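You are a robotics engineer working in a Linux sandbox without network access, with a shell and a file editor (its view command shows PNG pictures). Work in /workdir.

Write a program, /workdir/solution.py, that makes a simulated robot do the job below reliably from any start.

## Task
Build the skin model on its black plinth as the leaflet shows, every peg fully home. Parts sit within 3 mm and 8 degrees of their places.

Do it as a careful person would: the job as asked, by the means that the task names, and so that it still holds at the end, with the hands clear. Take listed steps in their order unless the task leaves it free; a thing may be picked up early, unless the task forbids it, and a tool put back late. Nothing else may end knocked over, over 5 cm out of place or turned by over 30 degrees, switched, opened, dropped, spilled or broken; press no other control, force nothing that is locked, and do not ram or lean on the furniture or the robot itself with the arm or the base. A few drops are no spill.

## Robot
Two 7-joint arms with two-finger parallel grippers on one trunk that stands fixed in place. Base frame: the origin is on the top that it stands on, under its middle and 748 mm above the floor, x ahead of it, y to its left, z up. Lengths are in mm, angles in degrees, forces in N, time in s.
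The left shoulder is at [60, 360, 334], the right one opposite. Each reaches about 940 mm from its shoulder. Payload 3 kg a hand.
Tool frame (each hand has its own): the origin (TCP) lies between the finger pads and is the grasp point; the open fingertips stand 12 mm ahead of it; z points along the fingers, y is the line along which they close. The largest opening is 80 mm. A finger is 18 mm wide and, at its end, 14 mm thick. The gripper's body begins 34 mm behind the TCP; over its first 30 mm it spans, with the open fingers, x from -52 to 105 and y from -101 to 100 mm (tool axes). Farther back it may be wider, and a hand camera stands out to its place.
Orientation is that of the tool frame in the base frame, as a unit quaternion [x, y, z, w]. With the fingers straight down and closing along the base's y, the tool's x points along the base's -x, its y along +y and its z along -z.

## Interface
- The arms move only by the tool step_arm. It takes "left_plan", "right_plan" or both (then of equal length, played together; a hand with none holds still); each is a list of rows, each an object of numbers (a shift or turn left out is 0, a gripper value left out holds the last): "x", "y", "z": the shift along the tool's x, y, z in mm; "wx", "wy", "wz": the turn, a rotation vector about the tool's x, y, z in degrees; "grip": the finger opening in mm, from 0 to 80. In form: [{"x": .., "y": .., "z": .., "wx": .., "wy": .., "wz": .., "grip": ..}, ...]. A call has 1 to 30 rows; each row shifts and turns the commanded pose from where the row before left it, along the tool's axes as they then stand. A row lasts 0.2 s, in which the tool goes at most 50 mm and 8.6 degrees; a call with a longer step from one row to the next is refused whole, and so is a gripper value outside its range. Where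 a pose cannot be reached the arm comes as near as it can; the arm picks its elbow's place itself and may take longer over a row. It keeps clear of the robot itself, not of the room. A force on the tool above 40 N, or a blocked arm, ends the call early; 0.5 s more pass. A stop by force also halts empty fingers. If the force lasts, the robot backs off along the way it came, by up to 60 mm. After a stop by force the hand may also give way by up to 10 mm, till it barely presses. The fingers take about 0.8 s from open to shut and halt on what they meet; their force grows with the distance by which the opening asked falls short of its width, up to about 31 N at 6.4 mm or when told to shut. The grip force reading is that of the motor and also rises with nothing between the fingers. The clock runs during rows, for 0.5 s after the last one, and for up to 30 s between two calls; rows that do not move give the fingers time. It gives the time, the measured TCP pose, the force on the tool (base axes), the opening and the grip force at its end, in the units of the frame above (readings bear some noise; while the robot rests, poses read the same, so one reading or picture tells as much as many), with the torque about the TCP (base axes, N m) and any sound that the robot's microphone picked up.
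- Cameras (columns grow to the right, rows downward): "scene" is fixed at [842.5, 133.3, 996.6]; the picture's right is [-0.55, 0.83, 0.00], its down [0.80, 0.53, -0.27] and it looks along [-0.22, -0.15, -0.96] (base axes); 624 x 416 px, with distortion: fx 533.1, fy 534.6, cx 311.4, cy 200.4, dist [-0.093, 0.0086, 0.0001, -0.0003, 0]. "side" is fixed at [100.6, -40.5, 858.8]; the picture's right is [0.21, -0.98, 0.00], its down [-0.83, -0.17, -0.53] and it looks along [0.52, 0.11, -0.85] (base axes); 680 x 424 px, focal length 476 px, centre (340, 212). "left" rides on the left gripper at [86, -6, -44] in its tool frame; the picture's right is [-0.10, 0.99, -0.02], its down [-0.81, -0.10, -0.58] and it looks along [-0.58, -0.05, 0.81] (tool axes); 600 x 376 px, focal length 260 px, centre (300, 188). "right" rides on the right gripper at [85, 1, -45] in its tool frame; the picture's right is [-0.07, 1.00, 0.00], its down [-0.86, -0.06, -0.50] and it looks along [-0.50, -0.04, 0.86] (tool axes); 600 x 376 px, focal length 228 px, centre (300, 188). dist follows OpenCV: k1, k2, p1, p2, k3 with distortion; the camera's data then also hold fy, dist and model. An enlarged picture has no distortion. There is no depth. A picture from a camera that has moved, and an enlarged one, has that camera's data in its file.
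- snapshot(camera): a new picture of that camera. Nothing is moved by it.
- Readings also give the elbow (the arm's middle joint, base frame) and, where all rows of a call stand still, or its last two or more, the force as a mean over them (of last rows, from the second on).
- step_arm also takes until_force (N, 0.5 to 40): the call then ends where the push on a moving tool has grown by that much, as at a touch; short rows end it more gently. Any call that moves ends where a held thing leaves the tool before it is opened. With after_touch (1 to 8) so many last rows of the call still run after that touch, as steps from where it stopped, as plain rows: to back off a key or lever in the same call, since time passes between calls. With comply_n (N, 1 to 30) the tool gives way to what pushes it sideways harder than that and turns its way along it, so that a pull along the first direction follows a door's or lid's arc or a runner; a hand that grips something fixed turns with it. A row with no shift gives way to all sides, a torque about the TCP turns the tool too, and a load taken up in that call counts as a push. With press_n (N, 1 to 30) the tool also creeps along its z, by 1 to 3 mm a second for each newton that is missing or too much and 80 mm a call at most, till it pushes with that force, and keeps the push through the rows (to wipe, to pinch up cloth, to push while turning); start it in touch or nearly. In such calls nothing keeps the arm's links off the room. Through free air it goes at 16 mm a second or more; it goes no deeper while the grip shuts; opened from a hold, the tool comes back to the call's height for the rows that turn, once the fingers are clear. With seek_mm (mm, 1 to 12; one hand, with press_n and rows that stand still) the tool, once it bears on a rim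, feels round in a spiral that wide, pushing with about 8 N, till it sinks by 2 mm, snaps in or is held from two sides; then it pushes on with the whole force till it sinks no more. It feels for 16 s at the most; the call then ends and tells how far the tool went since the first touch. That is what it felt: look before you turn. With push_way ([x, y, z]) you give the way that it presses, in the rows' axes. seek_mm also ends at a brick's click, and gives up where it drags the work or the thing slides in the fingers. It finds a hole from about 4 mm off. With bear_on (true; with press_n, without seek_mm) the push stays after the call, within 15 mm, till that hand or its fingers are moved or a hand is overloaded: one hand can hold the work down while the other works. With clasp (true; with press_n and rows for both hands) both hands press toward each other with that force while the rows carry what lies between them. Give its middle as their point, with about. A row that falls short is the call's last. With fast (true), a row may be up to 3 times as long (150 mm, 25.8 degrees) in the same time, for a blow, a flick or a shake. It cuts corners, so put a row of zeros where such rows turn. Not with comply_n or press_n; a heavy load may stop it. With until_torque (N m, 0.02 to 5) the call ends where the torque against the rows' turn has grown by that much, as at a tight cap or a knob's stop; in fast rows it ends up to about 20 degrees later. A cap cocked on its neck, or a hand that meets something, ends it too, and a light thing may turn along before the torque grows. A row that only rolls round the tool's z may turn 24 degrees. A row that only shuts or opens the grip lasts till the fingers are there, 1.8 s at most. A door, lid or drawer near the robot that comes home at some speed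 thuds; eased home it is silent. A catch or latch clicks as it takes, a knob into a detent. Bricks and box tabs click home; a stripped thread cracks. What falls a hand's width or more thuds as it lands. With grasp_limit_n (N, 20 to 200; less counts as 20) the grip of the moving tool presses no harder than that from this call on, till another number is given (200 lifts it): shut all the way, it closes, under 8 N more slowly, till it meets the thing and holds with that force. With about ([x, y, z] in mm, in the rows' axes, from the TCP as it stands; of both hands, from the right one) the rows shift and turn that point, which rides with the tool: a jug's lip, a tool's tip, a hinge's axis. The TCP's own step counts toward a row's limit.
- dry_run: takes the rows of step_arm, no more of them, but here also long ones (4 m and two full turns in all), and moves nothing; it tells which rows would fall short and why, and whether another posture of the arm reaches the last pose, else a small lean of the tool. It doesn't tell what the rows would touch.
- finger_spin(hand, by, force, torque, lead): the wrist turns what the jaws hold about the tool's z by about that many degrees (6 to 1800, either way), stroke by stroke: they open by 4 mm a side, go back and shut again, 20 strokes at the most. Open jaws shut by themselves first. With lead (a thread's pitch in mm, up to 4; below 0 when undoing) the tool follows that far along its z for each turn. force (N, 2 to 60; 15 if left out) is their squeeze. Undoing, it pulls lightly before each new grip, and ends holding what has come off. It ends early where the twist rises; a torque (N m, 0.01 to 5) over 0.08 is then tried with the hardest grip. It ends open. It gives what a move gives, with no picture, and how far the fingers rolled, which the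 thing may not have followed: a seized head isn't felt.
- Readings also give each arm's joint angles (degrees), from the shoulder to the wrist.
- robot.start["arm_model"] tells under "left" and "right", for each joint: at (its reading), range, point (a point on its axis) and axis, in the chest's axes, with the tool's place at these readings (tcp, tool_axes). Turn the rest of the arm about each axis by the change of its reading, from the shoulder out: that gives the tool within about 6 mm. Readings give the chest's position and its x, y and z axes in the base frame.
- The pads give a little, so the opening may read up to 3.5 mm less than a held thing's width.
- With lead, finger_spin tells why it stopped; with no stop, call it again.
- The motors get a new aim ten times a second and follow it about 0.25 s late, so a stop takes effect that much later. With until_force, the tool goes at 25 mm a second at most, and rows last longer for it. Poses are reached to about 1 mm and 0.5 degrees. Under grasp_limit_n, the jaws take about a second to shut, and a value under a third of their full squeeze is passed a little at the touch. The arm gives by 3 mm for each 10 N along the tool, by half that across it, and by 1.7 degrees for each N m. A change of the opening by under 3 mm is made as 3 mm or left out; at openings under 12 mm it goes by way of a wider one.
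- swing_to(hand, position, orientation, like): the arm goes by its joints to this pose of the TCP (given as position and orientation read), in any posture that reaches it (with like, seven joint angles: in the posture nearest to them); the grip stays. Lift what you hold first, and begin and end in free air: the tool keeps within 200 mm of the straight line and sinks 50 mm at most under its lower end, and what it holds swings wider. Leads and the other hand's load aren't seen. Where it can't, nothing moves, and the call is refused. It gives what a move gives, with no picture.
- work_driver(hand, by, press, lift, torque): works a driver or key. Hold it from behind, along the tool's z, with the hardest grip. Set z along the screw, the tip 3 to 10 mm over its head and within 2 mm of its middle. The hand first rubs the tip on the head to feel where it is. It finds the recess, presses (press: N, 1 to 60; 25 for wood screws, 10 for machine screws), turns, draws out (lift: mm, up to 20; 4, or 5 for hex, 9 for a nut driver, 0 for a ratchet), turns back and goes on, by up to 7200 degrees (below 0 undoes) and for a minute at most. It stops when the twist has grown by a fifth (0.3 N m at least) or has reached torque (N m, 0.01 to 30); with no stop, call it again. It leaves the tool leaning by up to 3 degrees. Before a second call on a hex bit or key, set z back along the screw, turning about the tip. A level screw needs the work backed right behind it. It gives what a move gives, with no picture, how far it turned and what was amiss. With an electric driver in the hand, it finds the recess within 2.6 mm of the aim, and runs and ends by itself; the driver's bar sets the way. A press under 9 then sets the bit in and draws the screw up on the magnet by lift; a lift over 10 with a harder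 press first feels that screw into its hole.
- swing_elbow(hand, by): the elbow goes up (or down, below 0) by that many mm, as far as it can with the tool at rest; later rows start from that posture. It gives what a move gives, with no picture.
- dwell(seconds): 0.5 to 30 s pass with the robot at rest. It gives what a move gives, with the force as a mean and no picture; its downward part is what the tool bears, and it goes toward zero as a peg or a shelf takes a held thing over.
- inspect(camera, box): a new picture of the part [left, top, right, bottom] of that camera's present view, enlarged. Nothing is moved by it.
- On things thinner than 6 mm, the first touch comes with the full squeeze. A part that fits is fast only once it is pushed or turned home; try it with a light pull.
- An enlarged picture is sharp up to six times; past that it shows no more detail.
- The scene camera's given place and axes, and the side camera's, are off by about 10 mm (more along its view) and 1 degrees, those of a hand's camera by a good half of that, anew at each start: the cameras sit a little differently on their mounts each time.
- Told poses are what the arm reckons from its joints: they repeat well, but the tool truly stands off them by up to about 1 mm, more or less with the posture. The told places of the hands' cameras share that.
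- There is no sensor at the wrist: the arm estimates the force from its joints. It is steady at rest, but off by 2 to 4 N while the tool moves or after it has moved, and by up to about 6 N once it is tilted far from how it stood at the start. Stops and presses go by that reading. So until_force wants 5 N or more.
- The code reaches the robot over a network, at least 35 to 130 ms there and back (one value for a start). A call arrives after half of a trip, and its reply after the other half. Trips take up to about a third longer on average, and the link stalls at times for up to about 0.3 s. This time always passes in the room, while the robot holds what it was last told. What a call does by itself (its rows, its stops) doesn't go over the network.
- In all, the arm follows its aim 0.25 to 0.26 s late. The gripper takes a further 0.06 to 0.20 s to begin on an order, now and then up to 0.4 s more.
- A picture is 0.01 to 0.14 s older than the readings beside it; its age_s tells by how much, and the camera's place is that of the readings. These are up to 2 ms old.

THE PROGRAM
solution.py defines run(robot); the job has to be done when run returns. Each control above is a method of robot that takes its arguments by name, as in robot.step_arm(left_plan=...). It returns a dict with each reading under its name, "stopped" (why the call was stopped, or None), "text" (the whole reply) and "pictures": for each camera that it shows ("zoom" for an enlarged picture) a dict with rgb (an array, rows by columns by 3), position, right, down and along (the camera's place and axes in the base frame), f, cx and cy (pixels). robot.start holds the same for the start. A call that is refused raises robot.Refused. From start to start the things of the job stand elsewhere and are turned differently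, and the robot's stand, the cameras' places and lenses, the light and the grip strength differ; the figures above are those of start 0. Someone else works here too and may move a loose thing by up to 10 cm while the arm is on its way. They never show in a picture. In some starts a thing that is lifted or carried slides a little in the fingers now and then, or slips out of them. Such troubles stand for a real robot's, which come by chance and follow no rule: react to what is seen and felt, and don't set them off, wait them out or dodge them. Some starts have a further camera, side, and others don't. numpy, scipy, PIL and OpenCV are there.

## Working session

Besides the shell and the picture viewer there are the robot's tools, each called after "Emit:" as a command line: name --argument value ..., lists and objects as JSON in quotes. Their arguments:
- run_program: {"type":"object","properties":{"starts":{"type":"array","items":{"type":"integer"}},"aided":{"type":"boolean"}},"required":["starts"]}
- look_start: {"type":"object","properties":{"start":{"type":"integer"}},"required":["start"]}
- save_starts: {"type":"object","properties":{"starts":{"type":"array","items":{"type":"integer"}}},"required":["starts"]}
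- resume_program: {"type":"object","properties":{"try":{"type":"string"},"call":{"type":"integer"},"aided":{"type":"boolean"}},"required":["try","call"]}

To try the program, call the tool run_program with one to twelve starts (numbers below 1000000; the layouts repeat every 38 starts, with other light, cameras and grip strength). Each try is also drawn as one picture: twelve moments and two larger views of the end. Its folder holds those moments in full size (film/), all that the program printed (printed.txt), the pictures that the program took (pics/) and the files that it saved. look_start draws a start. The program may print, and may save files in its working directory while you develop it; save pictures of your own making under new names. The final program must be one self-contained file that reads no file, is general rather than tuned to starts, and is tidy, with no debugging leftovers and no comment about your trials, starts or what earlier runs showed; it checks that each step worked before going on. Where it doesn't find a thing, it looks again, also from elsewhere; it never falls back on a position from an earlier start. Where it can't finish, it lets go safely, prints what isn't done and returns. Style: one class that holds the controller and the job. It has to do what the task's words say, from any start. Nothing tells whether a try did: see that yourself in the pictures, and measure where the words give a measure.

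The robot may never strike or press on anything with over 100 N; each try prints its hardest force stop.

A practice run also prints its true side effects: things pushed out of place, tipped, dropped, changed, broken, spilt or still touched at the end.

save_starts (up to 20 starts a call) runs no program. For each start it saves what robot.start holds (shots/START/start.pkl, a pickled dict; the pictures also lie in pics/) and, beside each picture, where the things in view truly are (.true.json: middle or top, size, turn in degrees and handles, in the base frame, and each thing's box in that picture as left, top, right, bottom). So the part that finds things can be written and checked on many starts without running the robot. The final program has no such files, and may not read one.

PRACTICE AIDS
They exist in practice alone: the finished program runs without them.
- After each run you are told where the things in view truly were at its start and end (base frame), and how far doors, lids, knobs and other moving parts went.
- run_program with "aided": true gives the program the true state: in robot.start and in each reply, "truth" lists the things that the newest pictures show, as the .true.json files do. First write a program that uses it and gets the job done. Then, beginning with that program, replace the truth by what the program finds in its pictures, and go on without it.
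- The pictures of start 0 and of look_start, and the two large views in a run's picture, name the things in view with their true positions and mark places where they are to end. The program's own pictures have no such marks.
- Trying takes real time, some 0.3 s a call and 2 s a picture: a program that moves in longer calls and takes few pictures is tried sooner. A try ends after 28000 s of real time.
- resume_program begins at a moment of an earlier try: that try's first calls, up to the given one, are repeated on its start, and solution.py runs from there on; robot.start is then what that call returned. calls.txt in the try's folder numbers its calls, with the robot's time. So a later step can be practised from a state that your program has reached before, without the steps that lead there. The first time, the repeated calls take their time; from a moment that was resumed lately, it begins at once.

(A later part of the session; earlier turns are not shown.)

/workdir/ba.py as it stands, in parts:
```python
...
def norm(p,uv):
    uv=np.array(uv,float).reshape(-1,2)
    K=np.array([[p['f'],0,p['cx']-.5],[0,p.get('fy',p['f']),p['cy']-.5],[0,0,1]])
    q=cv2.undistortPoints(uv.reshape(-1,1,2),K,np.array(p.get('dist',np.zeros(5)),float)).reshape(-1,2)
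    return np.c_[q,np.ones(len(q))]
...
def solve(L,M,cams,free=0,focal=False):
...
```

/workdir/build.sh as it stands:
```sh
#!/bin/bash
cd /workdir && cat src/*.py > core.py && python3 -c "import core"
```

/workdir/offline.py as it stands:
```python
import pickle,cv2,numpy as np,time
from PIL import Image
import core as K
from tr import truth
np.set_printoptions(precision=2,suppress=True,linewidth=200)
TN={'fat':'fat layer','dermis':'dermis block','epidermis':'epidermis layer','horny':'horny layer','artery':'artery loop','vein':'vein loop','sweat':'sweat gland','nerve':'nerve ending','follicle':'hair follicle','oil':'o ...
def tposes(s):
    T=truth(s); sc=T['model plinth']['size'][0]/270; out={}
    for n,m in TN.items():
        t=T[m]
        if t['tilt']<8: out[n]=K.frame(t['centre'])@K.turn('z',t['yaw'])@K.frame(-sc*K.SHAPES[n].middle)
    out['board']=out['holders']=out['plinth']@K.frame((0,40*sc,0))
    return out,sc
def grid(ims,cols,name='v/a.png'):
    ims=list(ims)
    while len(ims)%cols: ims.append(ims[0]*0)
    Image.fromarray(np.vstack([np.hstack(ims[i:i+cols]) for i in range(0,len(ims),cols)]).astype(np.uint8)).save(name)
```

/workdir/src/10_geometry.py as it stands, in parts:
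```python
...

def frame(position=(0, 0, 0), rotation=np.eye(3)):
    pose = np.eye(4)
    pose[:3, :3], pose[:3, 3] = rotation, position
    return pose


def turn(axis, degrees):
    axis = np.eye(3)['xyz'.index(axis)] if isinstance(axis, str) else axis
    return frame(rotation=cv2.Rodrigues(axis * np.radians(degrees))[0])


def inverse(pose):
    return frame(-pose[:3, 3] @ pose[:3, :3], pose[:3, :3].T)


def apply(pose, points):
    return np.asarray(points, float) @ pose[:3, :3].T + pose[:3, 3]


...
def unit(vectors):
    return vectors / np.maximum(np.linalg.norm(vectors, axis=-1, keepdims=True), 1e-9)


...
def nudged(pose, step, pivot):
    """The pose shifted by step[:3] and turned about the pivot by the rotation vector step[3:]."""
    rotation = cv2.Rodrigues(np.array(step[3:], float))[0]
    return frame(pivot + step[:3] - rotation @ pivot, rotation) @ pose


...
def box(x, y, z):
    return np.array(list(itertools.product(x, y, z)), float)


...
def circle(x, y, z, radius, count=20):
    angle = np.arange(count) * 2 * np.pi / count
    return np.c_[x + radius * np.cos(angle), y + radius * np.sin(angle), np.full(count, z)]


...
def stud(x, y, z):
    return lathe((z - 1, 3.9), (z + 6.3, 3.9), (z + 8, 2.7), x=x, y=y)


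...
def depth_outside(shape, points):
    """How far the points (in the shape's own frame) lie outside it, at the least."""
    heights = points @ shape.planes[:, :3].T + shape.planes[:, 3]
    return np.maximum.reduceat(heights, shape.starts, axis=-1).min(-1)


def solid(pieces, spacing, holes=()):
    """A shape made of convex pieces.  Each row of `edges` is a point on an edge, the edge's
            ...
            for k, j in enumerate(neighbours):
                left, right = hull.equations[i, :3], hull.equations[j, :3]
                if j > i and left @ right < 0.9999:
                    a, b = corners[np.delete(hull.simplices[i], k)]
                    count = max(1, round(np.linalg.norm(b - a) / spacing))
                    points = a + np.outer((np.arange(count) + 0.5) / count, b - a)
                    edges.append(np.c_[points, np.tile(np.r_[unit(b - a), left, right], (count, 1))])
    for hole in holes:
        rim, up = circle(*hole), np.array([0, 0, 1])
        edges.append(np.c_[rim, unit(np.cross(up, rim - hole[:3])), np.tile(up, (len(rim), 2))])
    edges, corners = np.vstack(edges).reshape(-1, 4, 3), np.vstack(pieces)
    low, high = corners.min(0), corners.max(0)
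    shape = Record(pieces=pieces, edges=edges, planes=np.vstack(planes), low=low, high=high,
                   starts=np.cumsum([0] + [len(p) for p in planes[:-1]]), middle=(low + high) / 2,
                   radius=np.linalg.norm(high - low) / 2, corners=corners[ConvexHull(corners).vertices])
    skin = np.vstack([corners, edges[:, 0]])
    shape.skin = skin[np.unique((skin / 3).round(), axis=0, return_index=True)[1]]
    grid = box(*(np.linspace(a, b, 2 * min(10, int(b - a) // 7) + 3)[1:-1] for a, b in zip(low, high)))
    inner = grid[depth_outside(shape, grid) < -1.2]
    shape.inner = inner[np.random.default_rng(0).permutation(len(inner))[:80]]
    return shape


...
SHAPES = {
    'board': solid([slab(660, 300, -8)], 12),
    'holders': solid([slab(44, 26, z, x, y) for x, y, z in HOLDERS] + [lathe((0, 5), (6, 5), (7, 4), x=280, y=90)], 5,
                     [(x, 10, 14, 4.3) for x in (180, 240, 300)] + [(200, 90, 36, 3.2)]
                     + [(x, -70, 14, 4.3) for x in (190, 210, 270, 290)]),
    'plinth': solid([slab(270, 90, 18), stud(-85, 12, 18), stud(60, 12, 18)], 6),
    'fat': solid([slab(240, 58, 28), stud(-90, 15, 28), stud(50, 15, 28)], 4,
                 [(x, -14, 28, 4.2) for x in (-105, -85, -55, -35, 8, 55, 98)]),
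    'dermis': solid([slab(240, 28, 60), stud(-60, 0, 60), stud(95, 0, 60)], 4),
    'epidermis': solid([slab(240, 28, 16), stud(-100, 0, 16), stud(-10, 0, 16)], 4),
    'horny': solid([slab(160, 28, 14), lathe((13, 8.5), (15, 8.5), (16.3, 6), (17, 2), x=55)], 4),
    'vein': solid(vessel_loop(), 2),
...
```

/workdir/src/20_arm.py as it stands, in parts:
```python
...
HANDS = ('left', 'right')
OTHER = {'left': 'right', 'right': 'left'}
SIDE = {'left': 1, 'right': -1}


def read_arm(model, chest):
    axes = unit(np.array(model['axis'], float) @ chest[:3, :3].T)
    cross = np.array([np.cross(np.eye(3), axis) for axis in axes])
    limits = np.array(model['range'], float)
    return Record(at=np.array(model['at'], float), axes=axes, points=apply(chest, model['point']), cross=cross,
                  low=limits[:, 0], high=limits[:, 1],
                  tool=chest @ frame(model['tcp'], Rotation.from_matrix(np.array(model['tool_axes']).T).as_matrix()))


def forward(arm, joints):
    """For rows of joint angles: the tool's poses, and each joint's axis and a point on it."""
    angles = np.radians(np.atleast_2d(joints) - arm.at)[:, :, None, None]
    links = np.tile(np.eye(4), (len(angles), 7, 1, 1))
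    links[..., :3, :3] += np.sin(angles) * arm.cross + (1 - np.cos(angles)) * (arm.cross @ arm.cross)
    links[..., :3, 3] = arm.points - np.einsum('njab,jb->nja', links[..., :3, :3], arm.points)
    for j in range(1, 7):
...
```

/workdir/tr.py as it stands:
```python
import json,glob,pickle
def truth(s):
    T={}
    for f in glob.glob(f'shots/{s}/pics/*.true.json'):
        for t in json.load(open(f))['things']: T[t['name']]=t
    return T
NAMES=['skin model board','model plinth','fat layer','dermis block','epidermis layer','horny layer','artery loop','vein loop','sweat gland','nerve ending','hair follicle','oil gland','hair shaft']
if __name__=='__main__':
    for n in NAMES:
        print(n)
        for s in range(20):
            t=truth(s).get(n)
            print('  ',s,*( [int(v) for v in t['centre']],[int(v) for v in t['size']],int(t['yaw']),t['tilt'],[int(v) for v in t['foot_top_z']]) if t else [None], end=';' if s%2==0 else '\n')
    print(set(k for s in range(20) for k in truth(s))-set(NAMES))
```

View /workdir/v/a.png

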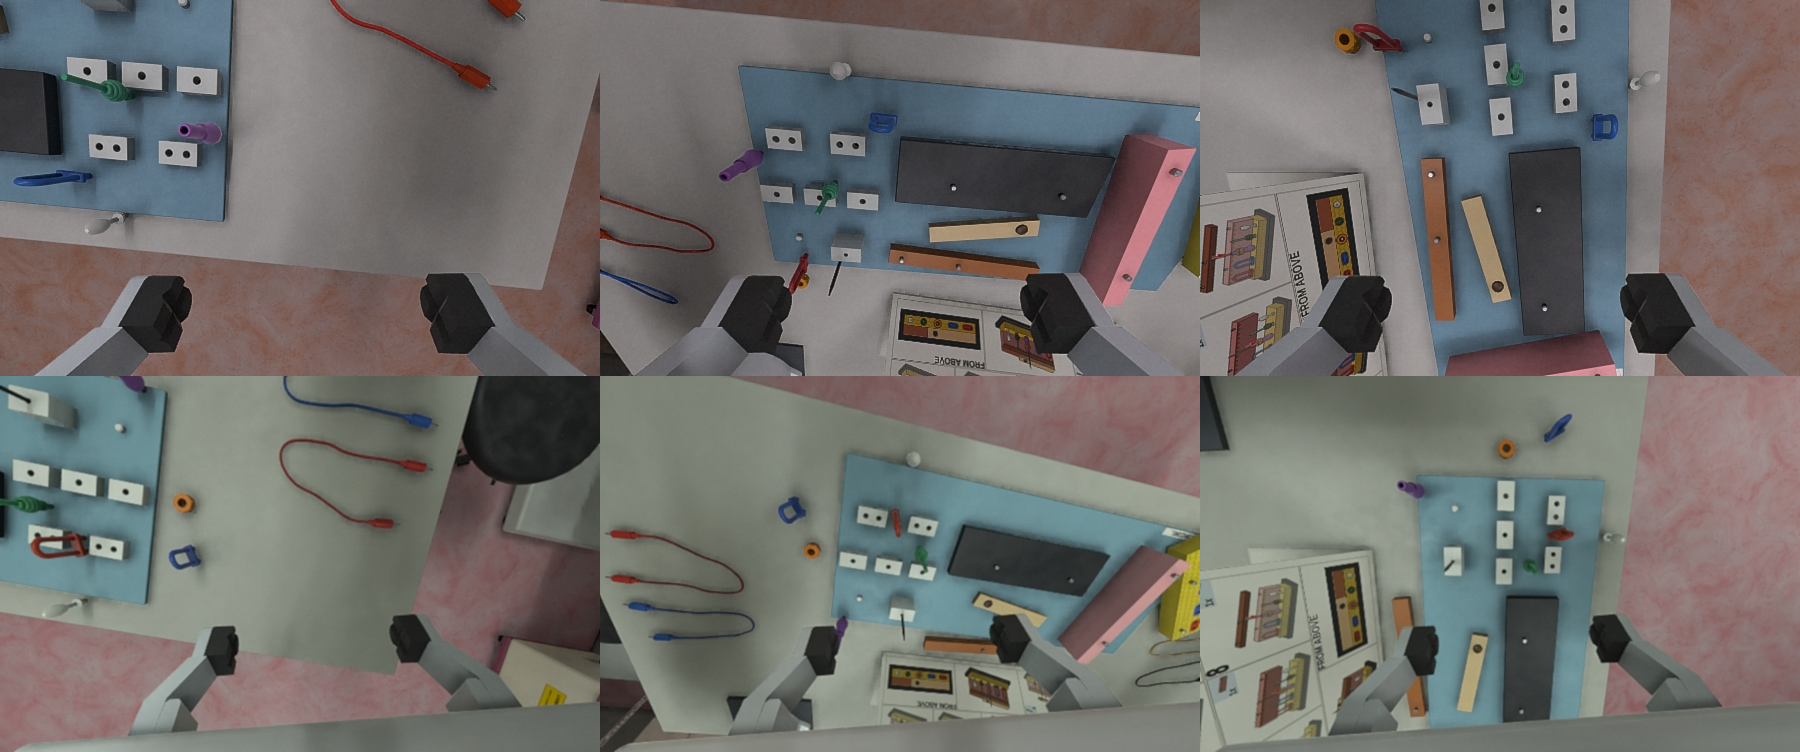

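```bash
cd /workdir && python3 - <<'E'
import re
s=open('src/10_geometry.py').read()
s=s.replace('''        rim, up = circle(*hole), np.array([0, 0, 1])
''','''        rim, up = circle(*hole), np.array([0, 0, 1 if hole[2] else -1])
''')
s=s.replace('''    grid = box(*(np.linspace(a, b, 2 * min(10, int(b - a) // 7) + 3)[1:-1] for a, b in zip(low, high)))
    inner = grid[depth_outside(shape, grid) < -1.2]
    shape.inner = inner[np.random.default_rng(0).permutation(len(inner))[:80]]
    return shape
''','''    cloud = np.random.default_rng(0).uniform(low - 7, high + 7, (12000, 3))
    depth = depth_outside(shape, cloud)
    shape.inner, shape.halo = cloud[abs(depth + 3.2) < 2][:90], cloud[abs(depth - 5.5) < 1.5][:90]
    return shape


def scaled(shape, scale):
    copy = Record(**{key: value * scale for key, value in vars(shape).items()})
    copy.starts, copy.planes = shape.starts, shape.planes * [1, 1, 1, scale]
    copy.edges = shape.edges * [[scale], [1], [1], [1]]
    return copy


def screened(shape, pose, points, eye, margin):
    """Which of the points the shape, grown by the margin, hides from the eye."""
    hidden = np.zeros(len(points), bool)
    points, eye = apply(inverse(pose), points), apply(inverse(pose), eye)
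    rays, lengths = unit(eye - points), np.linalg.norm(eye - points, axis=1) - 30
    sides = (np.array([shape.low - 2 - margin, shape.high + 2 + margin])[:, None] - points) / (rays + 1e-12)
    near = np.maximum(sides.min(0).max(1), 0) < np.minimum(sides.max(0).min(1), lengths)
    if near.any():
        slopes = rays[near] @ shape.planes[:, :3].T + 1e-12
        hits = (margin - shape.planes[:, 3] - points[near] @ shape.planes[:, :3].T) / slopes
        enter = np.maximum.reduceat(np.where(slopes < 0, hits, 0), shape.starts, axis=1)
        leave = np.minimum.reduceat(np.where(slopes > 0, hits, np.inf), shape.starts, axis=1)
        hidden[near] = (enter < np.minimum(leave, lengths[near, None])).any(1)
    return hidden
''')
s=s.replace("Record(pieces=pieces, edges=edges,","Record(edges=edges,")
s=s.replace("(-105, -85, -55, -35, 8, 55, 98)]),","(-105, -85, -55, -35, 8, 55, 98)] + [(x, 12, 0, 4.2) for x in (-85, 60)]),")
s=s.replace("stud(95, 0, 60)], 4),","stud(95, 0, 60)], 4, [(x, 0, 0, 4.2) for x in (-90, 50)]),")
s=s.replace("stud(-10, 0, 16)], 4),","stud(-10, 0, 16)], 4,\n                       [(x, 0, 0, 4.2) for x in (-60, 95)]),")
s=s.replace("(17, 2), x=55)], 4),","(17, 2), x=55)], 4,\n                   [(x, 0, 0, 4.2) for x in (-60, 30)]),")
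s+='''LEAFLET = solid([np.vstack([box((-195, 0), (-220, 220), (0,)), box((-195, -150), (-220, 220), (266,))])], 8)
'''
open('src/10_geometry.py','w').write(s)
s=open('src/20_arm.py').read()
s=s.replace('''SIDE = {'left': 1, 'right': -1}
''','''SIDE = {'left': 1, 'right': -1}

# In the tool frame: body, box on its back, camera and its stalk, flange, last link and its button.
PALM = solid([np.vstack([box((-20, 20), (-103, 103), (-34,)), box((-24, 24), (-103, 103), (-110,)),
                         box((-32, 32), (-25, 25), (-94, -110))]),
              box((-53, -20), (-18, 18), (-43, -82)),
              np.array([(x, y, z) for x, z in ((68, -58), (97, -41), (116, -68), (88, -90)) for y in (-22, 22)]),
              np.vstack([box((25,), (-12, 12), (-84, -102)), box((85,), (-12, 12), (-62, -82))]),
              circle(0, 0, 0, 47, 10).repeat(2, 0) + [(0, 0, -108), (0, 0, -175)] * 10,
              box((-30, 30), (-100, 100), (-110, -155))], 15)
FINGER = solid([np.vstack([box((-9, 9), (0, 14.5), (-7, 9)), box((-6.5, 6.5), (0, 14.5), (12,))]),
                np.vstack([box((-9, 9), (7, 15.5), (-4,)), box((-10.5, 10.5), (11, 26.5), (-21, -34))])], 6)


def gripper(tool, gap):
    """The gripper as (shape, pose) pairs."""
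    return [(PALM, tool)] + [(FINGER, tool @ turn('z', a) @ frame((0, gap / 2, 0))) for a in (0, 180)]
''')
open('src/20_arm.py','w').write(s)
E
cat > src/30_pictures.py <<'E'


# ---------------------------------------------------------------- pictures

# Hue, saturation and brightness, with the bare table as neutral and of brightness 1.
COLOURS = {
    'board': ((160, 225), (0.12, 0.48), (0.5, 9)),
    'plinth': ((-90, 400), (-1, 0.35), (-1, 0.56)),
    'fat': ((37, 60), (0.33, 2), (0.3, 9)),
    'dermis': ((-35, 5), (0.17, 0.43), (0.3, 9)),
    'epidermis': ((4, 25), (0.3, 0.63), (0.25, 9)),
    'horny': ((17, 50), (0.11, 0.38), (0.4, 9)),
    'artery': ((-14, 9), (0.44, 2), (0.15, 9)),
    'vein': ((208, 238), (0.48, 2), (0.2, 9)),
    'nerve': ((-90, 400), (-1, 0.12), (0.5, 9)),
    'sweat': ((125, 168), (0.32, 2), (0.2, 9)),
    'follicle': ((256, 302), (0.26, 2), (0.25, 9)),
    'oil': ((19, 38), (0.54, 2), (0.25, 9)),
    'hair': ((-90, 400), (-1, 0.42), (-1, 0.4)),
    'table': ((-90, 400), (-1, 0.12), (0.48, 9)),
}


def develop(view, white):
    """Prepares a picture: `tones` for finding edges, `hsv` for telling colours."""
    rgb = view.rgb.astype(np.float32)
    soft = cv2.GaussianBlur(rgb, (0, 0), 0.7)
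    red, green, blue = np.log(soft + 25).transpose(2, 0, 1)
    view.tones = np.dstack([np.log(rgb.mean(2) + 25), 1.5 * (red - green), 1.2 * (blue - green)])
    view.hsv = cv2.cvtColor(soft / white.astype(np.float32), cv2.COLOR_RGB2HSV)
    view.hsv[..., 0] = (view.hsv[..., 0] + 50) % 360 - 50
    view.masks = {}


def colour_mask(view, name):
    """How well each pixel has the thing's colour, from 0 to 255."""
    if name not in view.masks:
        mask = 255
        for channel, (low, high), soft in zip(view.hsv.transpose(2, 0, 1), COLOURS[name], (8, 0.08, 0.14)):
            mask = mask * np.clip(np.minimum(channel - low, high - channel) / soft + 0.5, 0, 1)
        if name in ('nerve', 'hair'):       # they match the table or the plinth, so they must also stand out
            width = 2 * int(view.f / 16) + 1
            around = cv2.medianBlur(view.rgb, min(width, 201)).astype(np.float32)
            contrast = np.abs(cv2.GaussianBlur(view.rgb, (0, 0), 0.8) - around).max(2) / (around.mean(2) + 25)
            contrast = cv2.morphologyEx(contrast, cv2.MORPH_CLOSE, np.ones((width // 6,) * 2, np.uint8))
            mask = mask * np.clip(contrast / 0.05 - 0.7, 0, 1)
        view.masks[name] = mask.astype(np.uint8)
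    return view.masks[name]


def project(view, points):
    """Pixels of the points, their depths, and which of them lie in the picture."""
    local = apply(inverse(view.pose), points)
    depth = np.maximum(local[..., 2], 1)
    pixels = view.f * local[..., :2] / depth[..., None] + view.centre
    return pixels, depth, (depth > 20) & (pixels > 3).all(-1) & (pixels < view.size - 4).all(-1)


def sample(image, pixels):
    flat = pixels.reshape(len(pixels), -1, 2).astype(np.float32)
    values = cv2.remap(image, flat, None, cv2.INTER_LINEAR, borderMode=cv2.BORDER_REPLICATE)
    return values.reshape(pixels.shape[:-1] + image.shape[2:]).astype(np.float32)


def in_sight(view, points, screens):
    seen = project(view, points)[2]
    for shape, pose in view.screens + screens:
        if seen.any():
            seen[seen] = ~screened(shape, pose, points[seen], view.pose[:3, 3], 2 if shape is PALM or shape is FINGER else -0.7)
    return seen


def visible_edges(view, shape, pose, screens):
    """Points on the shape's edges that show in the view, the edges' directions (with the shape on
    their one and same side) and which of them lie on its silhouette."""
    points, directions, left, right = shape.edges.transpose(1, 0, 2)
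    rays = unit(apply(inverse(pose), view.pose[:3, 3]) - points)
    facing = np.array([(left * rays).sum(1), (right * rays).sum(1)])
    bend = (left * right).sum(1)
    rim = facing[0] * facing[1] < 0
    across = np.cross(rays, directions)
    keep = (rim | (facing.min(0) > 0.08) & ((bend < 0.8) | (bend > 0.9999))) & (np.linalg.norm(across, axis=1) > 0.2)
    directions = directions * np.where((across * (left + right)).sum(1) < 0, -1, 1)[:, None]
    points, directions, rim = apply(pose, points[keep]), directions[keep] @ pose[:3, :3].T, rim[keep]
    seen = in_sight(view, points, screens)
    seen[seen] = ~screened(shape, pose, points[seen], view.pose[:3, 3], -0.06)
    return points[seen], directions[seen], rim[seen]


def match_edges(view, name, shape, pose, screens, span):
    """Seeks the picture's edges up to `span` mm beside the shape's.  Gives the edge points, the
    directions across them, how far the picture's edge lies that way, its strength and a pixel's size."""
    points, directions, rim = visible_edges(view, shape, pose, screens)
    if len(points) < 4:
        return None
    across = unit(np.cross(view.pose[:3, 3] - points, directions))
    pixels = project(view, points)[0]
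    along = unit(project(view, points + 0.1 * directions)[0] - pixels)
    shift = (project(view, points + 0.1 * across)[0] - pixels) * 10
    shift -= along * (shift * along).sum(1, keepdims=True)
    pixel = 1 / np.linalg.norm(shift, axis=1)
    span = np.maximum(span, 2.2 * pixel)
    count = int(np.clip(np.median(span / pixel) / 0.7, 4, 22))
    steps = np.arange(-count - 3, count + 4) / count
    lines = pixels[:, None] + (span[:, None] * steps)[..., None] * shift[:, None]
    tones = sample(view.tones, lines[:, :, None] + along[:, None, None] * [[-1.2], [0], [1.2]]).mean(2)
    slope = np.linalg.norm(tones[:, 3:-1] - tones[:, 1:-3], axis=2)
    before, peak, after = slope[:, :-2], slope[:, 1:-1], slope[:, 2:]
    strength = np.clip(np.log(peak / 0.02 + 1e-6) / 2.5, 0, 1.5) * (peak >= before) * (peak > after)
    merit = strength * np.exp(-0.9 * steps[3:-3] ** 2)
    if name in COLOURS:
        colour = sample(colour_mask(view, name), lines) / 255
        ends_here = np.clip(colour[:, :-6] + colour[:, 1:-5] - colour[:, 5:-1] - colour[:, 6:], -0.3, 1.5)
        merit = merit * np.where(rim[:, None], 0.6 + ends_here, 1)
    best = np.arange(len(points)), merit.argmax(1)
    fraction = 0.5 * (after - before)[best] / np.maximum((2 * peak - before - after)[best], 1e-6)
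    offset = (best[1] - count + np.clip(fraction, -0.5, 0.5)) / count * span
    return Record(points=points, across=across, offset=offset, strength=np.minimum(strength[best] * 2, 1), pixel=pixel)


def gripper_mask(view):
    """1 where the view is free of both grippers."""
    grid = np.stack(np.meshgrid(*(np.arange(2, n, 4) for n in view.size)), -1)
    far = apply(view.pose, 330 * unit(np.dstack([(grid - view.centre) / view.f, np.ones(grid.shape[:2])])).reshape(-1, 3))
    hidden = sum(screened(shape, pose, far, view.pose[:3, 3], 3) for shape, pose in view.screens)
    return cv2.resize(np.uint8(hidden == 0).reshape(grid.shape[:2]), tuple(view.size), interpolation=cv2.INTER_NEAREST)


# The space over the table in which things are sought, as a grid indexed by z, y, x.
CELL, GRID_ORIGIN, GRID_SIZE = 2.5, np.array([200, -680, -20]), (256, 544)


def grid_points(cells, height):
    return np.c_[np.asarray(cells)[:, ::-1] * CELL + GRID_ORIGIN[:2], np.full(len(cells), height)]


def agreement(views, name, heights):
    """For each cell at these heights, the share of the views that show the colour there."""
    votes = np.zeros((len(heights), GRID_SIZE[1], GRID_SIZE[0], 2), np.uint16)
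    for view in views:
        if 'free' not in view.masks:
            view.masks['free'] = gripper_mask(view)
        layers = np.dstack([colour_mask(view, name), np.full_like(view.masks['free'], 255)]) * view.masks['free'][..., None]
        camera = np.array([[view.f, 0, view.centre[0]], [0, view.f, view.centre[1]], [0, 0, 1]]) @ inverse(view.pose)[:3]
        rows = np.arange(view.size[1])
        layers[view.pose[2, 2] + view.pose[2, 1] * (rows - view.centre[1]) / view.f > -0.3] = 0
        for level, height in zip(votes, heights):
            plane = camera @ [[CELL, 0, GRID_ORIGIN[0]], [0, CELL, GRID_ORIGIN[1]], [0, 0, height], [0, 0, 1]]
            level += cv2.warpPerspective(layers, plane, GRID_SIZE, flags=cv2.INTER_LINEAR | cv2.WARP_INVERSE_MAP)
    return votes[..., 0] / np.maximum(votes[..., 1], np.float32(600))


def triangulated_features(views):
    """Places of the printed details that show in two views."""
    finder, places = cv2.SIFT_create(900, contrastThreshold=0.025), [np.zeros((0, 3))]
    features = []
    for view in views:
        spots, looks = finder.detectAndCompute(cv2.cvtColor(view.rgb, cv2.COLOR_RGB2GRAY), None)
        if len(spots) > 2:
            pixels = np.array([spot.pt for spot in spots])
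            rays = np.c_[(pixels - view.centre) / view.f, np.ones(len(spots))] @ view.pose[:3, :3].T
            features.append((view.pose[:3, 3], unit(rays), looks))
    for (eye_a, rays_a, looks_a), (eye_b, rays_b, looks_b) in itertools.combinations(features, 2):
        pairs = [m for m, n in cv2.BFMatcher().knnMatch(looks_a, looks_b, k=2) if m.distance < 0.75 * n.distance]
        a, b = rays_a[[m.queryIdx for m in pairs]], rays_b[[m.trainIdx for m in pairs]]
        normal, base = np.cross(a, b), eye_b - eye_a
        good = (np.linalg.norm(normal, axis=1) > 0.15) & (np.abs(unit(normal) @ base) < 1.5)
        distance = (np.cross(base, b[good]) * normal[good]).sum(1) / (normal[good] ** 2).sum(1)
        places.append(eye_a + a[good] * distance[:, None])
    return np.vstack(places)
E
cat > src/40_class.py <<'E'


# ---------------------------------------------------------------- the job

class Setback(Exception):
    """A step did not go as planned."""


class SkinModelBuilder:
    def __init__(self, robot):
        self.robot = robot
        self.state = dict(robot.start)
        self.rng = np.random.default_rng(0)
        chest = frame(self.state['chest position'], np.array(self.state['chest axes']).T)
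        self.arms = {hand: read_arm(robot.start['arm_model'][hand], chest) for hand in HANDS}
        self.mount_error = {hand: np.eye(4) for hand in HANDS}
        self.white = {hand: np.full(3, 140.0) for hand in HANDS}
        self.scale, self.shapes = 1.0, dict(SHAPES, leaflet=LEAFLET)
        self.poses = {}

    def tool(self, hand):
        return frame(self.state[hand + '_position'], Rotation.from_quat(self.state[hand + '_orientation']).as_matrix())

    def gap(self, hand):
        return self.state[hand + '_finger_gap']
E
cat > src/50_seeing.py <<'E'

    # ------------------------------------------------------------ measuring in pictures

    def as_view(self, hand, picture):
        axes = Rotation.from_matrix(np.array([picture['right'], picture['down'], picture['along']]).T)
        told = frame(picture['position'], axes.as_matrix())
        rgb = np.ascontiguousarray(picture['rgb'], np.uint8)
        view = Record(hand=hand, rgb=rgb, f=float(picture['f']), pose=told @ self.mount_error[hand],
                      centre=np.array([picture['cx'], picture['cy']]) - 0.5, size=np.array(rgb.shape[1::-1]),
                      screens=[piece for h in HANDS for piece in gripper(self.tool(h), self.gap(h))])
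        develop(view, self.white[hand])
        return view

    def middle(self, name):
        return apply(self.poses[name], self.shapes[name].middle)

    def things(self, but=(), poses=None):
        return [(self.shapes[name], pose) for name, pose in (poses or self.poses).items() if name not in but]

    def rescale(self, scale):
        self.scale = scale
        self.shapes.update({name: scaled(shape, scale) for name, shape in SHAPES.items()})

    def edges_of(self, view, name, span):
        return match_edges(view, name, self.shapes[name], self.poses[name], self.things((name, 'board')), span)

    def fit(self, views, loose, spans, fixed=(), shake=0.01, calibrate=False):
        """Moves things so that their edges meet those in the views, seeking ever less widely.

        `loose` gives each thing's uncertainty: (mm, degrees), or six values and the frame that they
        hold in.  `fixed` things only steady the views, each of which may be off by `shake` mm.
        With `calibrate`, the cameras' mounts and the kit's scale are fitted as well.
        """
        spreads, axes = [], {}
        for name, spread in loose.items():
            own_frame = np.ndim(spread[1]) == 2
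            axes[name] = spread[1] if own_frame else frame(self.middle(name))
            spreads.append(spread[0] if own_frame else np.repeat(spread, 3))
        spreads += [np.repeat([shake, shake / 6], 3)] * len(views)
        spreads += [np.repeat([8, 1] if calibrate else [1e-4, 1e-5], 3)] * 2
        spreads = np.r_[(np.array(spreads) * np.repeat([1, np.pi / 180], 3)).ravel(), 0.05 if calibrate else 1e-7]
        slots = {key: slice(6 * i, 6 * i + 6) for i, key in enumerate([*loose, *range(len(views)), *HANDS])}
        moved = np.zeros(len(spreads))

        def effect(match, pose):
            return np.c_[match.across @ pose[:3, :3], np.cross(match.points - pose[:3, 3], match.across) @ pose[:3, :3]]

        for span in spans:
            rows, matches = [], []
            for (i, view), name in itertools.product(enumerate(views), [*loose, *fixed]):
                match = self.edges_of(view, name, span if name in loose else min(span, 3))
                if match is not None:
                    row = np.zeros((len(match.points), len(spreads)))
                    if name in loose:
                        row[:, slots[name]] = effect(match, axes[name])
                    row[:, slots[i]] = row[:, slots[view.hand]] = -effect(match, view.pose)
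                    row[:, -1] = ((match.points - self.poses[name][:3, 3]) * match.across).sum(1)
                    rows.append(row * spreads)
                    matches.append((match.offset, match.strength, np.hypot(0.15, 0.4 * match.pixel)))
            if not rows:
                return
            rows, (offset, strength, noise) = np.vstack(rows), np.hstack(matches)
            noise, step = np.hypot(noise, span / 5), np.zeros(len(spreads))
            for slack in (3, 2, 1.3, 1.3):
                weight = 0.25 * strength / noise ** 2 / (1 + ((offset - rows @ step) / (slack * noise)) ** 2) ** 2
                step = np.linalg.solve((rows.T * weight) @ rows + np.eye(len(step)), rows.T @ (weight * offset) - moved)
            moved += step
            change = {key: nudged(np.eye(4), (step * spreads)[slot], np.zeros(3)) for key, slot in slots.items()}
            for name in loose:
                self.poses[name] = axes[name] @ change[name] @ inverse(axes[name]) @ self.poses[name]
            for i, view in enumerate(views):
                view.pose = view.pose @ change[view.hand] @ change[i]
            if calibrate:
                self.mount_error = {hand: self.mount_error[hand] @ change[hand] for hand in HANDS}
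                self.rescale(self.scale * (1 + step[-1] * spreads[-1]))

    def evidence(self, views, name):
        """How many of a thing's edge points the views should show, the share of them that they do
        show, and the share of its surface that has its colour."""
        found, coloured = [[]], [[]]
        for view in views:
            match = self.edges_of(view, name, 1.5)
            if match is not None:
                found.append(match.strength * np.exp(-(match.offset / np.hypot(0.6, 0.7 * match.pixel)) ** 4))
                inner = apply(self.poses[name], self.shapes[name].inner)
                inner = inner[in_sight(view, inner, self.things((name, 'board')))]
                if len(inner) and name in COLOURS:
                    coloured.append(sample(colour_mask(view, name), project(view, inner)[0]) / 255)
        found, coloured = np.concatenate(found), np.concatenate(coloured)
        return Record(count=len(found), edges=found.sum() / (len(found) + 3), colour=coloured.sum() / (len(coloured) + 1))

    # ------------------------------------------------------------ finding things

    def find_board(self, views):
        """Balances the colours on the table, finds board and plinth and calibrates on them."""
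        bare = box(np.arange(350, 650, 15), np.r_[-600:-380:15, 390:610:15], (0,))
        for hand in HANDS:
            own = [view for view in views if view.hand == hand]
            shades = [sample(view.rgb, project(view, bare)[0])[in_sight(view, bare, [])] for view in own]
            self.white[hand] = np.median(np.vstack(shades), axis=0)
            for view in own:
                develop(view, self.white[hand])
        blue = ndimage.binary_opening(agreement(views, 'board', [3])[0] > 0.45, iterations=2)
        labels, count = ndimage.label(ndimage.binary_dilation(blue, iterations=12))
        if not count:
            raise Setback('the board is not to be seen')
        blue &= labels == np.bincount(labels[blue]).argmax()
        centre, size, yaw = cv2.minAreaRect(grid_points(np.argwhere(blue), 0)[:, :2].astype(np.float32))
        self.rescale(np.clip(max(size) / 660, 0.88, 1.1))
        board = frame((*centre, 3)) @ turn('z', (yaw + 90 * (size[0] < size[1])) % 180)
        self.poses.update(board=board)
        self.fit(views, {'board': ((20, 20, 10, 0.3, 0.3, 3), board)}, (20, 14, 10, 7), calibrate=True)
        board = self.poses['board']
        self.poses.update(holders=board, plinth=board @ frame((0, -40 * self.scale, 0)))
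        self.calibrate(views, ('board', 'holders', 'plinth'), (9, 7, 5, 3, 2, 1))
        if min(self.evidence(views, name).edges for name in ('holders', 'plinth')) < 0.4:
            raise Setback('the plinth is not to be seen')

    def calibrate(self, views, names, spans):
        level = ((5, 5, 5, 0.1, 0.1, 2), self.poses['plinth'])
        loose = {name: level if name in ('board', 'holders', 'plinth') else (3, 3) for name in names}
        self.fit(views, loose, spans, calibrate=True)

    def table_height(self):
        return self.poses['plinth'][2, 3] + self.shapes['board'].low[2]

    def find_leaflet(self, views):
        """Finds the leaflet, which leans behind the board, so as to keep clear of it."""
        points = triangulated_features(views) - (0, 0, self.table_height())
        behind = apply(inverse(self.poses['board']), points)[:, 1] > 130
        points = points[behind & (points[:, 0] > 40) & (abs(points[:, 2] - 140) < 125) & (abs(points[:, 1]) < 450)]
        best = (20, None)
        for yaw in np.arange(-35, 35, 0.5):
            x, y, z = apply(turn('z', -yaw), points).T
            foot = x + z * 150 / 266
            on_sheet = abs(foot - np.median(foot)) < 3 if len(foot) else foot
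            if on_sheet.sum() > best[0]:
                place = np.median(foot[on_sheet]), np.percentile(y[on_sheet], (0.5, 99.5)).mean(), self.table_height()
                best = on_sheet.sum(), turn('z', yaw) @ frame(place)
        if best[1] is None:
            raise Setback('the leaflet is not to be seen')
        self.poses['leaflet'] = best[1]

    def map_table(self, views):
        """Marks the table's extent, and the cells on it that aren't bare."""
        bare = sum(agreement(views, name, [self.table_height() + 3])[0] for name in ('table', 'board')) > 0.55
        labels, _ = ndimage.label(ndimage.binary_closing(ndimage.binary_opening(bare, iterations=3), iterations=5))
        cells = np.argwhere(labels == np.bincount(labels[labels > 0]).argmax())[:, ::-1].astype(np.int32)
        self.table = cv2.fillConvexPoly(np.zeros(bare.shape, np.uint8), cv2.convexHull(cells), 1) > 0
        return self.table & ~bare

    def colour_volume(self, views, name):
        """Where over the table the views agree on the part's colour, outside all known things."""
        heights = np.arange(GRID_ORIGIN[2], 125, CELL)
        volume = agreement(views, name, heights) ** 2
        volume *= ndimage.binary_dilation(self.table, iterations=4) & (heights > self.table_height() - 1)[:, None, None]
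        cells = np.argwhere(volume > 0.12)
        points = cells[:, ::-1] * CELL + GRID_ORIGIN
        for shape, pose in self.things((name,)):
            local = apply(inverse(pose), points)
            near = np.flatnonzero(((local > shape.low - 6) & (local < shape.high + 6)).all(1))
            for chunk in np.array_split(near, len(near) // 20000 + 1):
                margin = 6 if shape is LEAFLET else 0 if shape is self.shapes['board'] else 1.5
                volume[tuple(cells[chunk[depth_outside(shape, local[chunk]) < margin]].T)] = 0
        return volume

    def likely_poses(self, views, name):
        """Poses, best first, in which the part would fill the space that has its colour."""
        shape, volume = self.shapes[name], self.colour_volume(views, name)
        probes = np.vstack([shape.inner, shape.halo]) - shape.middle
        signs = np.r_[np.full(len(shape.inner), 1 / len(shape.inner)), np.full(len(shape.halo), -1 / len(shape.halo))]

        def fullest(places, rotations):
            points = probes @ np.swapaxes(rotations, 1, 2) + places[:, None]
            fill = ndimage.map_coordinates(volume, ((points - GRID_ORIGIN) / CELL).T[::-1], order=1).T @ signs
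            return fill.max(), places[fill.argmax()], rotations[fill.argmax()]

        def climb(guess, shift, lean, spin, count):
            steps = self.rng.normal(size=(count, 6)) * np.r_[shift, shift, shift / 2, np.radians([lean, lean, spin])]
            steps[0] = 0
            return fullest(guess[1] + steps[:, :3], Rotation.from_rotvec(steps[:, 3:]).as_matrix() @ guess[2])

        solid_part = np.maximum(volume - 0.3, 0)
        heap = ndimage.gaussian_filter(solid_part.sum(0), shape.radius / 4 / CELL)
        peaks = np.argwhere((heap == ndimage.maximum_filter(heap, 9)) & (heap > max(0.03 * heap.max(), 1e-3)))
        guesses = []
        for y, x in sorted(peaks, key=lambda cell: -heap[tuple(cell)])[:6]:
            reach_cells = int(shape.radius / 3 / CELL) + 2
            column = solid_part[:, max(y - reach_cells, 0):y + reach_cells, max(x - reach_cells, 0):x + reach_cells]
            level = np.average(np.arange(len(volume)), weights=column.sum((1, 2)) + 1e-9)
            place = np.array([x, y, level]) * CELL + GRID_ORIGIN
            for rest in PARTS[name].rests:
                starts = [climb((0, place, (turn('z', yaw) @ rest)[:3, :3]), shape.radius / 7, 3, 8, 80)
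                          for yaw in range(0, 360, 20)]
                for guess in sorted(starts, key=lambda g: -g[0])[:3]:
                    for size in (6, 5, 4, 3, 2, 1.5, 1):
                        guess = climb(guess, size, *[min(size * 70 / shape.radius, 10)] * 2, 100)
                    guesses.append(guess)
        poses = []
        for fill, place, rotation in sorted(guesses, key=lambda g: -g[0]):
            pose = frame(place, rotation) @ frame(-shape.middle)
            corners = apply(pose, shape.corners)
            if fill > 0.45 * max(g[0] for g in guesses) and all(
                    depth_outside(shape, apply(inverse(other), corners)).max() > 3 + shape.radius / 15 for other in poses):
                poses.append(pose)
        return poses[:6]

    def turn_right_way(self, views, name):
        """Of the poses that give a part nearly the same outline, takes the one whose details show."""
        shape, start, options = self.shapes[name], self.poses[name], []
        centre = frame((0, 0, PARTS[name].height * self.scale / 2))
        for flip in [np.eye(4)] + [turn(axis, 180) for axis in PARTS[name].flips]:
            self.poses[name] = start @ centre @ flip @ inverse(centre)
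            self.fit(views, {name: (3, 3)}, (2.5, 1.5, 1))
            seen = self.evidence(views, name)
            sunk = apply(self.poses[name], shape.corners)[:, 2].min() < self.table_height() - 4
            options.append(((seen.edges - 0.45) * seen.count - 1000 * sunk, self.poses[name]))
        self.poses[name] = max(options, key=lambda option: option[0])[1]

    def detect(self, views, name):
        """Seeks a part anywhere in the views; tells whether it was found."""
        self.poses.pop(name, None)
        best = (0.3, None)
        for pose in self.likely_poses(views, name):
            self.poses[name] = pose
            self.fit(views, {name: (6, 12)}, (6, 5, 4, 3, 2, 1.5, 1))
            seen = self.evidence(views, name)
            merit = seen.edges * min(1, seen.colour + 0.3)
            if seen.count > 40 and merit > best[0]:
                best = merit, self.poses[name]
        self.poses.pop(name, None)
        if best[1] is not None:
            self.poses[name] = best[1]
            self.turn_right_way(views, name)
        return name in self.poses
E
cat > src/35_parts.py <<'E'


# ---------------------------------------------------------------- what the leaflet shows

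UPRIGHT = np.eye(4)
def _p(height, rests, flips): return Record(height=height, rests=[UPRIGHT]+rests, flips=flips)
PARTS = {
    'fat': _p(28, [turn('x', 90)], 'xyz'),
    'dermis': _p(60, [turn('x', 90)], 'xyz'),
    'epidermis': _p(16, [turn('x', 90)], 'xyz'),
    'horny': _p(14, [turn('x', 90)], 'xyz'),
    'vein': _p(70, [turn('x', 93)], 'x'),
    'artery': _p(70, [turn('x', 93)], 'x'),
    'sweat': _p(83, [turn('x', 95)], ''),
    'follicle': _p(78, [turn('x', 96)], ''),
    'oil': _p(14, [turn('x', 90)], ''),
    'nerve': _p(59, [turn('x', 88)], ''),
    'hair': _p(95, [turn('x', 90)], 'x'),
}
E
cat >> offline.py <<'E'
class Fake:
    def __init__(s,n): s.start=pickle.load(open(f'shots/{n}/start.pkl','rb'))
def load(s):
    B=K.SkinModelBuilder(Fake(s)); V=[]
    for p in pickle.load(open(f'runs/010_start{s}/log.pkl','rb'))[1:]:
        B.state.update(p['st']); V.append(B.as_view(p['cam'],p))
    return B,V
def err(B,n,t):
    P=B.poses[n]; c=B.middle(n); yaw=np.degrees(np.arctan2(P[1,0],P[0,0])); tilt=np.degrees(np.arccos(P[2,2]))
    m=180 if n in('vein','artery') else 360
    dy=(yaw-t['yaw']+m/2)%m-m/2 if n in('vein','artery','fat','dermis','epidermis','horny','plinth') else 0
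    return np.r_[c-t['centre'],dy,tilt-t['tilt']]
def draw(B,v,names=None,k=2,span=1.5):
    im=cv2.resize(v.rgb,None,fx=k,fy=k,interpolation=cv2.INTER_CUBIC)
    for n in names or B.poses:
        m=B.edges_of(v,n,span)
        if m is None: continue
        ok=m.strength*np.exp(-(m.offset/np.hypot(.6,.7*m.pixel))**4)>.5
        for q,o in zip(K.project(v,m.points)[0],ok): cv2.circle(im,tuple(((q+.5)*k-.5).round().astype(int)),1,(0,255,0) if o else (255,0,255),-1)
    return im
E
./build.sh; cat > t.py <<'E'
from offline import *
import sys
for s in map(int,sys.argv[1:]):
    t=time.time(); B,V=load(s); T=truth(s); B.find_board(V); t1=time.time(); B.find_leaflet(V); B.map_table(V); t2=time.time()
    lf=B.poses['leaflet']; print(s,'scale %.4f/%.4f'%(B.scale,T['skin model board']['size'][0]/660),'plinth',err(B,'plinth',T['model plinth']),'leaf',K.apply(lf,(-96,0,0)).round(),np.degrees(np.arctan2(lf[1,0],lf[0,0])).round(),T.get('skin model leaflet',{}).get('centre'),[round(B.evidence(V,n).edges,2) for n in ('board','holders','plinth')],'t',round(t1-t),round(t2-t1))
    for n in K.PARTS:
        t=time.time()
        if B.detect(V,n):
            e=B.evidence(V,n); print('   %-10s'%n,err(B,n,T[TN[n]]).round(1),e.count,round(e.edges,2),round(e.colour,2),round(time.time()-t,1))
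        else: print('   MISSED',n)
    grid([draw(B,V[i],k=1.5) for i in (0,4)],2)
E
python3 t.py 12 7
```

```text
12 scale 0.9547/0.9576 plinth [-0.12 -0.14 -1.3  -0.1   0.27] leaf [ 231. -101.  -10.] -4.0 [227.0, -97.0, 124.0] [np.float64(0.83), np.float64(0.65), np.float64(0.64)] t 1 1
   fat        [ -18.5  -12.3   -8.1 -179.8  172.9] 1606 0.55 0.77 2.4
   dermis     [ 20.2  -4.4  -7.   -0.  179.5] 2188 0.61 0.77 2.7
   epidermis  [-0.8 19.8 -1.   0.1  0.7] 1975 0.51 0.75 2.0
   horny      [-0.1  0.5 -1.5  0.1  4.5] 1421 0.75 0.94 1.6
   MISSED vein
   MISSED artery
   sweat      [0.  0.1 0.4 0.  0.3] 1669 0.71 0.94 2.1
   follicle   [-0.1  0.   0.2  0.   1.4] 1203 0.6 0.95 1.3
   oil        [-0.6 -0.4 -1.   0.   8.6] 1248 0.64 0.88 1.2
   nerve      [-319.5 -786.6  -35.8    0.    48.2] 318 0.35 0.92 2.1
   hair       [-167.   -26.6    7.8    0.    91.9] 327 0.69 0.95 2.0
7 scale 0.9756/0.9773 plinth [ 0.52  0.43 -1.71  0.42  0.12] leaf [ 258. -109.   -3.] 8.0 [253.0, -111.0, 131.0] [np.float64(0.76), np.float64(0.84), np.float64(0.7)] t 1 1
   fat        [  -3.2    7.9   -7.9 -179.8  173.4] 2170 0.6 0.73 2.7
   dermis     [-0.1  0.8 -0.4 -0.2  0.1] 2654 0.91 0.91 2.8
   epidermis  [ 0.6  0.2 -1.3  0.3  0.2] 2116 0.85 0.93 2.4
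   horny      [-0.  -0.3 -2.2 -0.1  0.4] 1607 0.78 0.92 1.7
   vein       [ 0.7 -0.8 -0.2  0.1  0.2] 3520 0.69 0.96 3.1
   artery     [ 0.7 -0.3 -0.4  0.3  0.3] 3404 0.63 0.9 2.5
   sweat      [-0.1  0.1 -0.1  0.   0.5] 1535 0.77 0.92 1.8
   follicle   [ 0.5 -0.3 -0.4  0.   0.3] 1656 0.7 0.98 1.6
   oil        [  0.4  -0.3  -0.9   0.  177.6] 1041 0.72 0.89 1.2
   nerve      [-380.6  -82.7   56.1    0.    61.2] 181 0.52 0.97 2.0
   hair       [  -9.9 -775.1  -50.2    0.    93.8] 677 0.57 0.82 2.0
```

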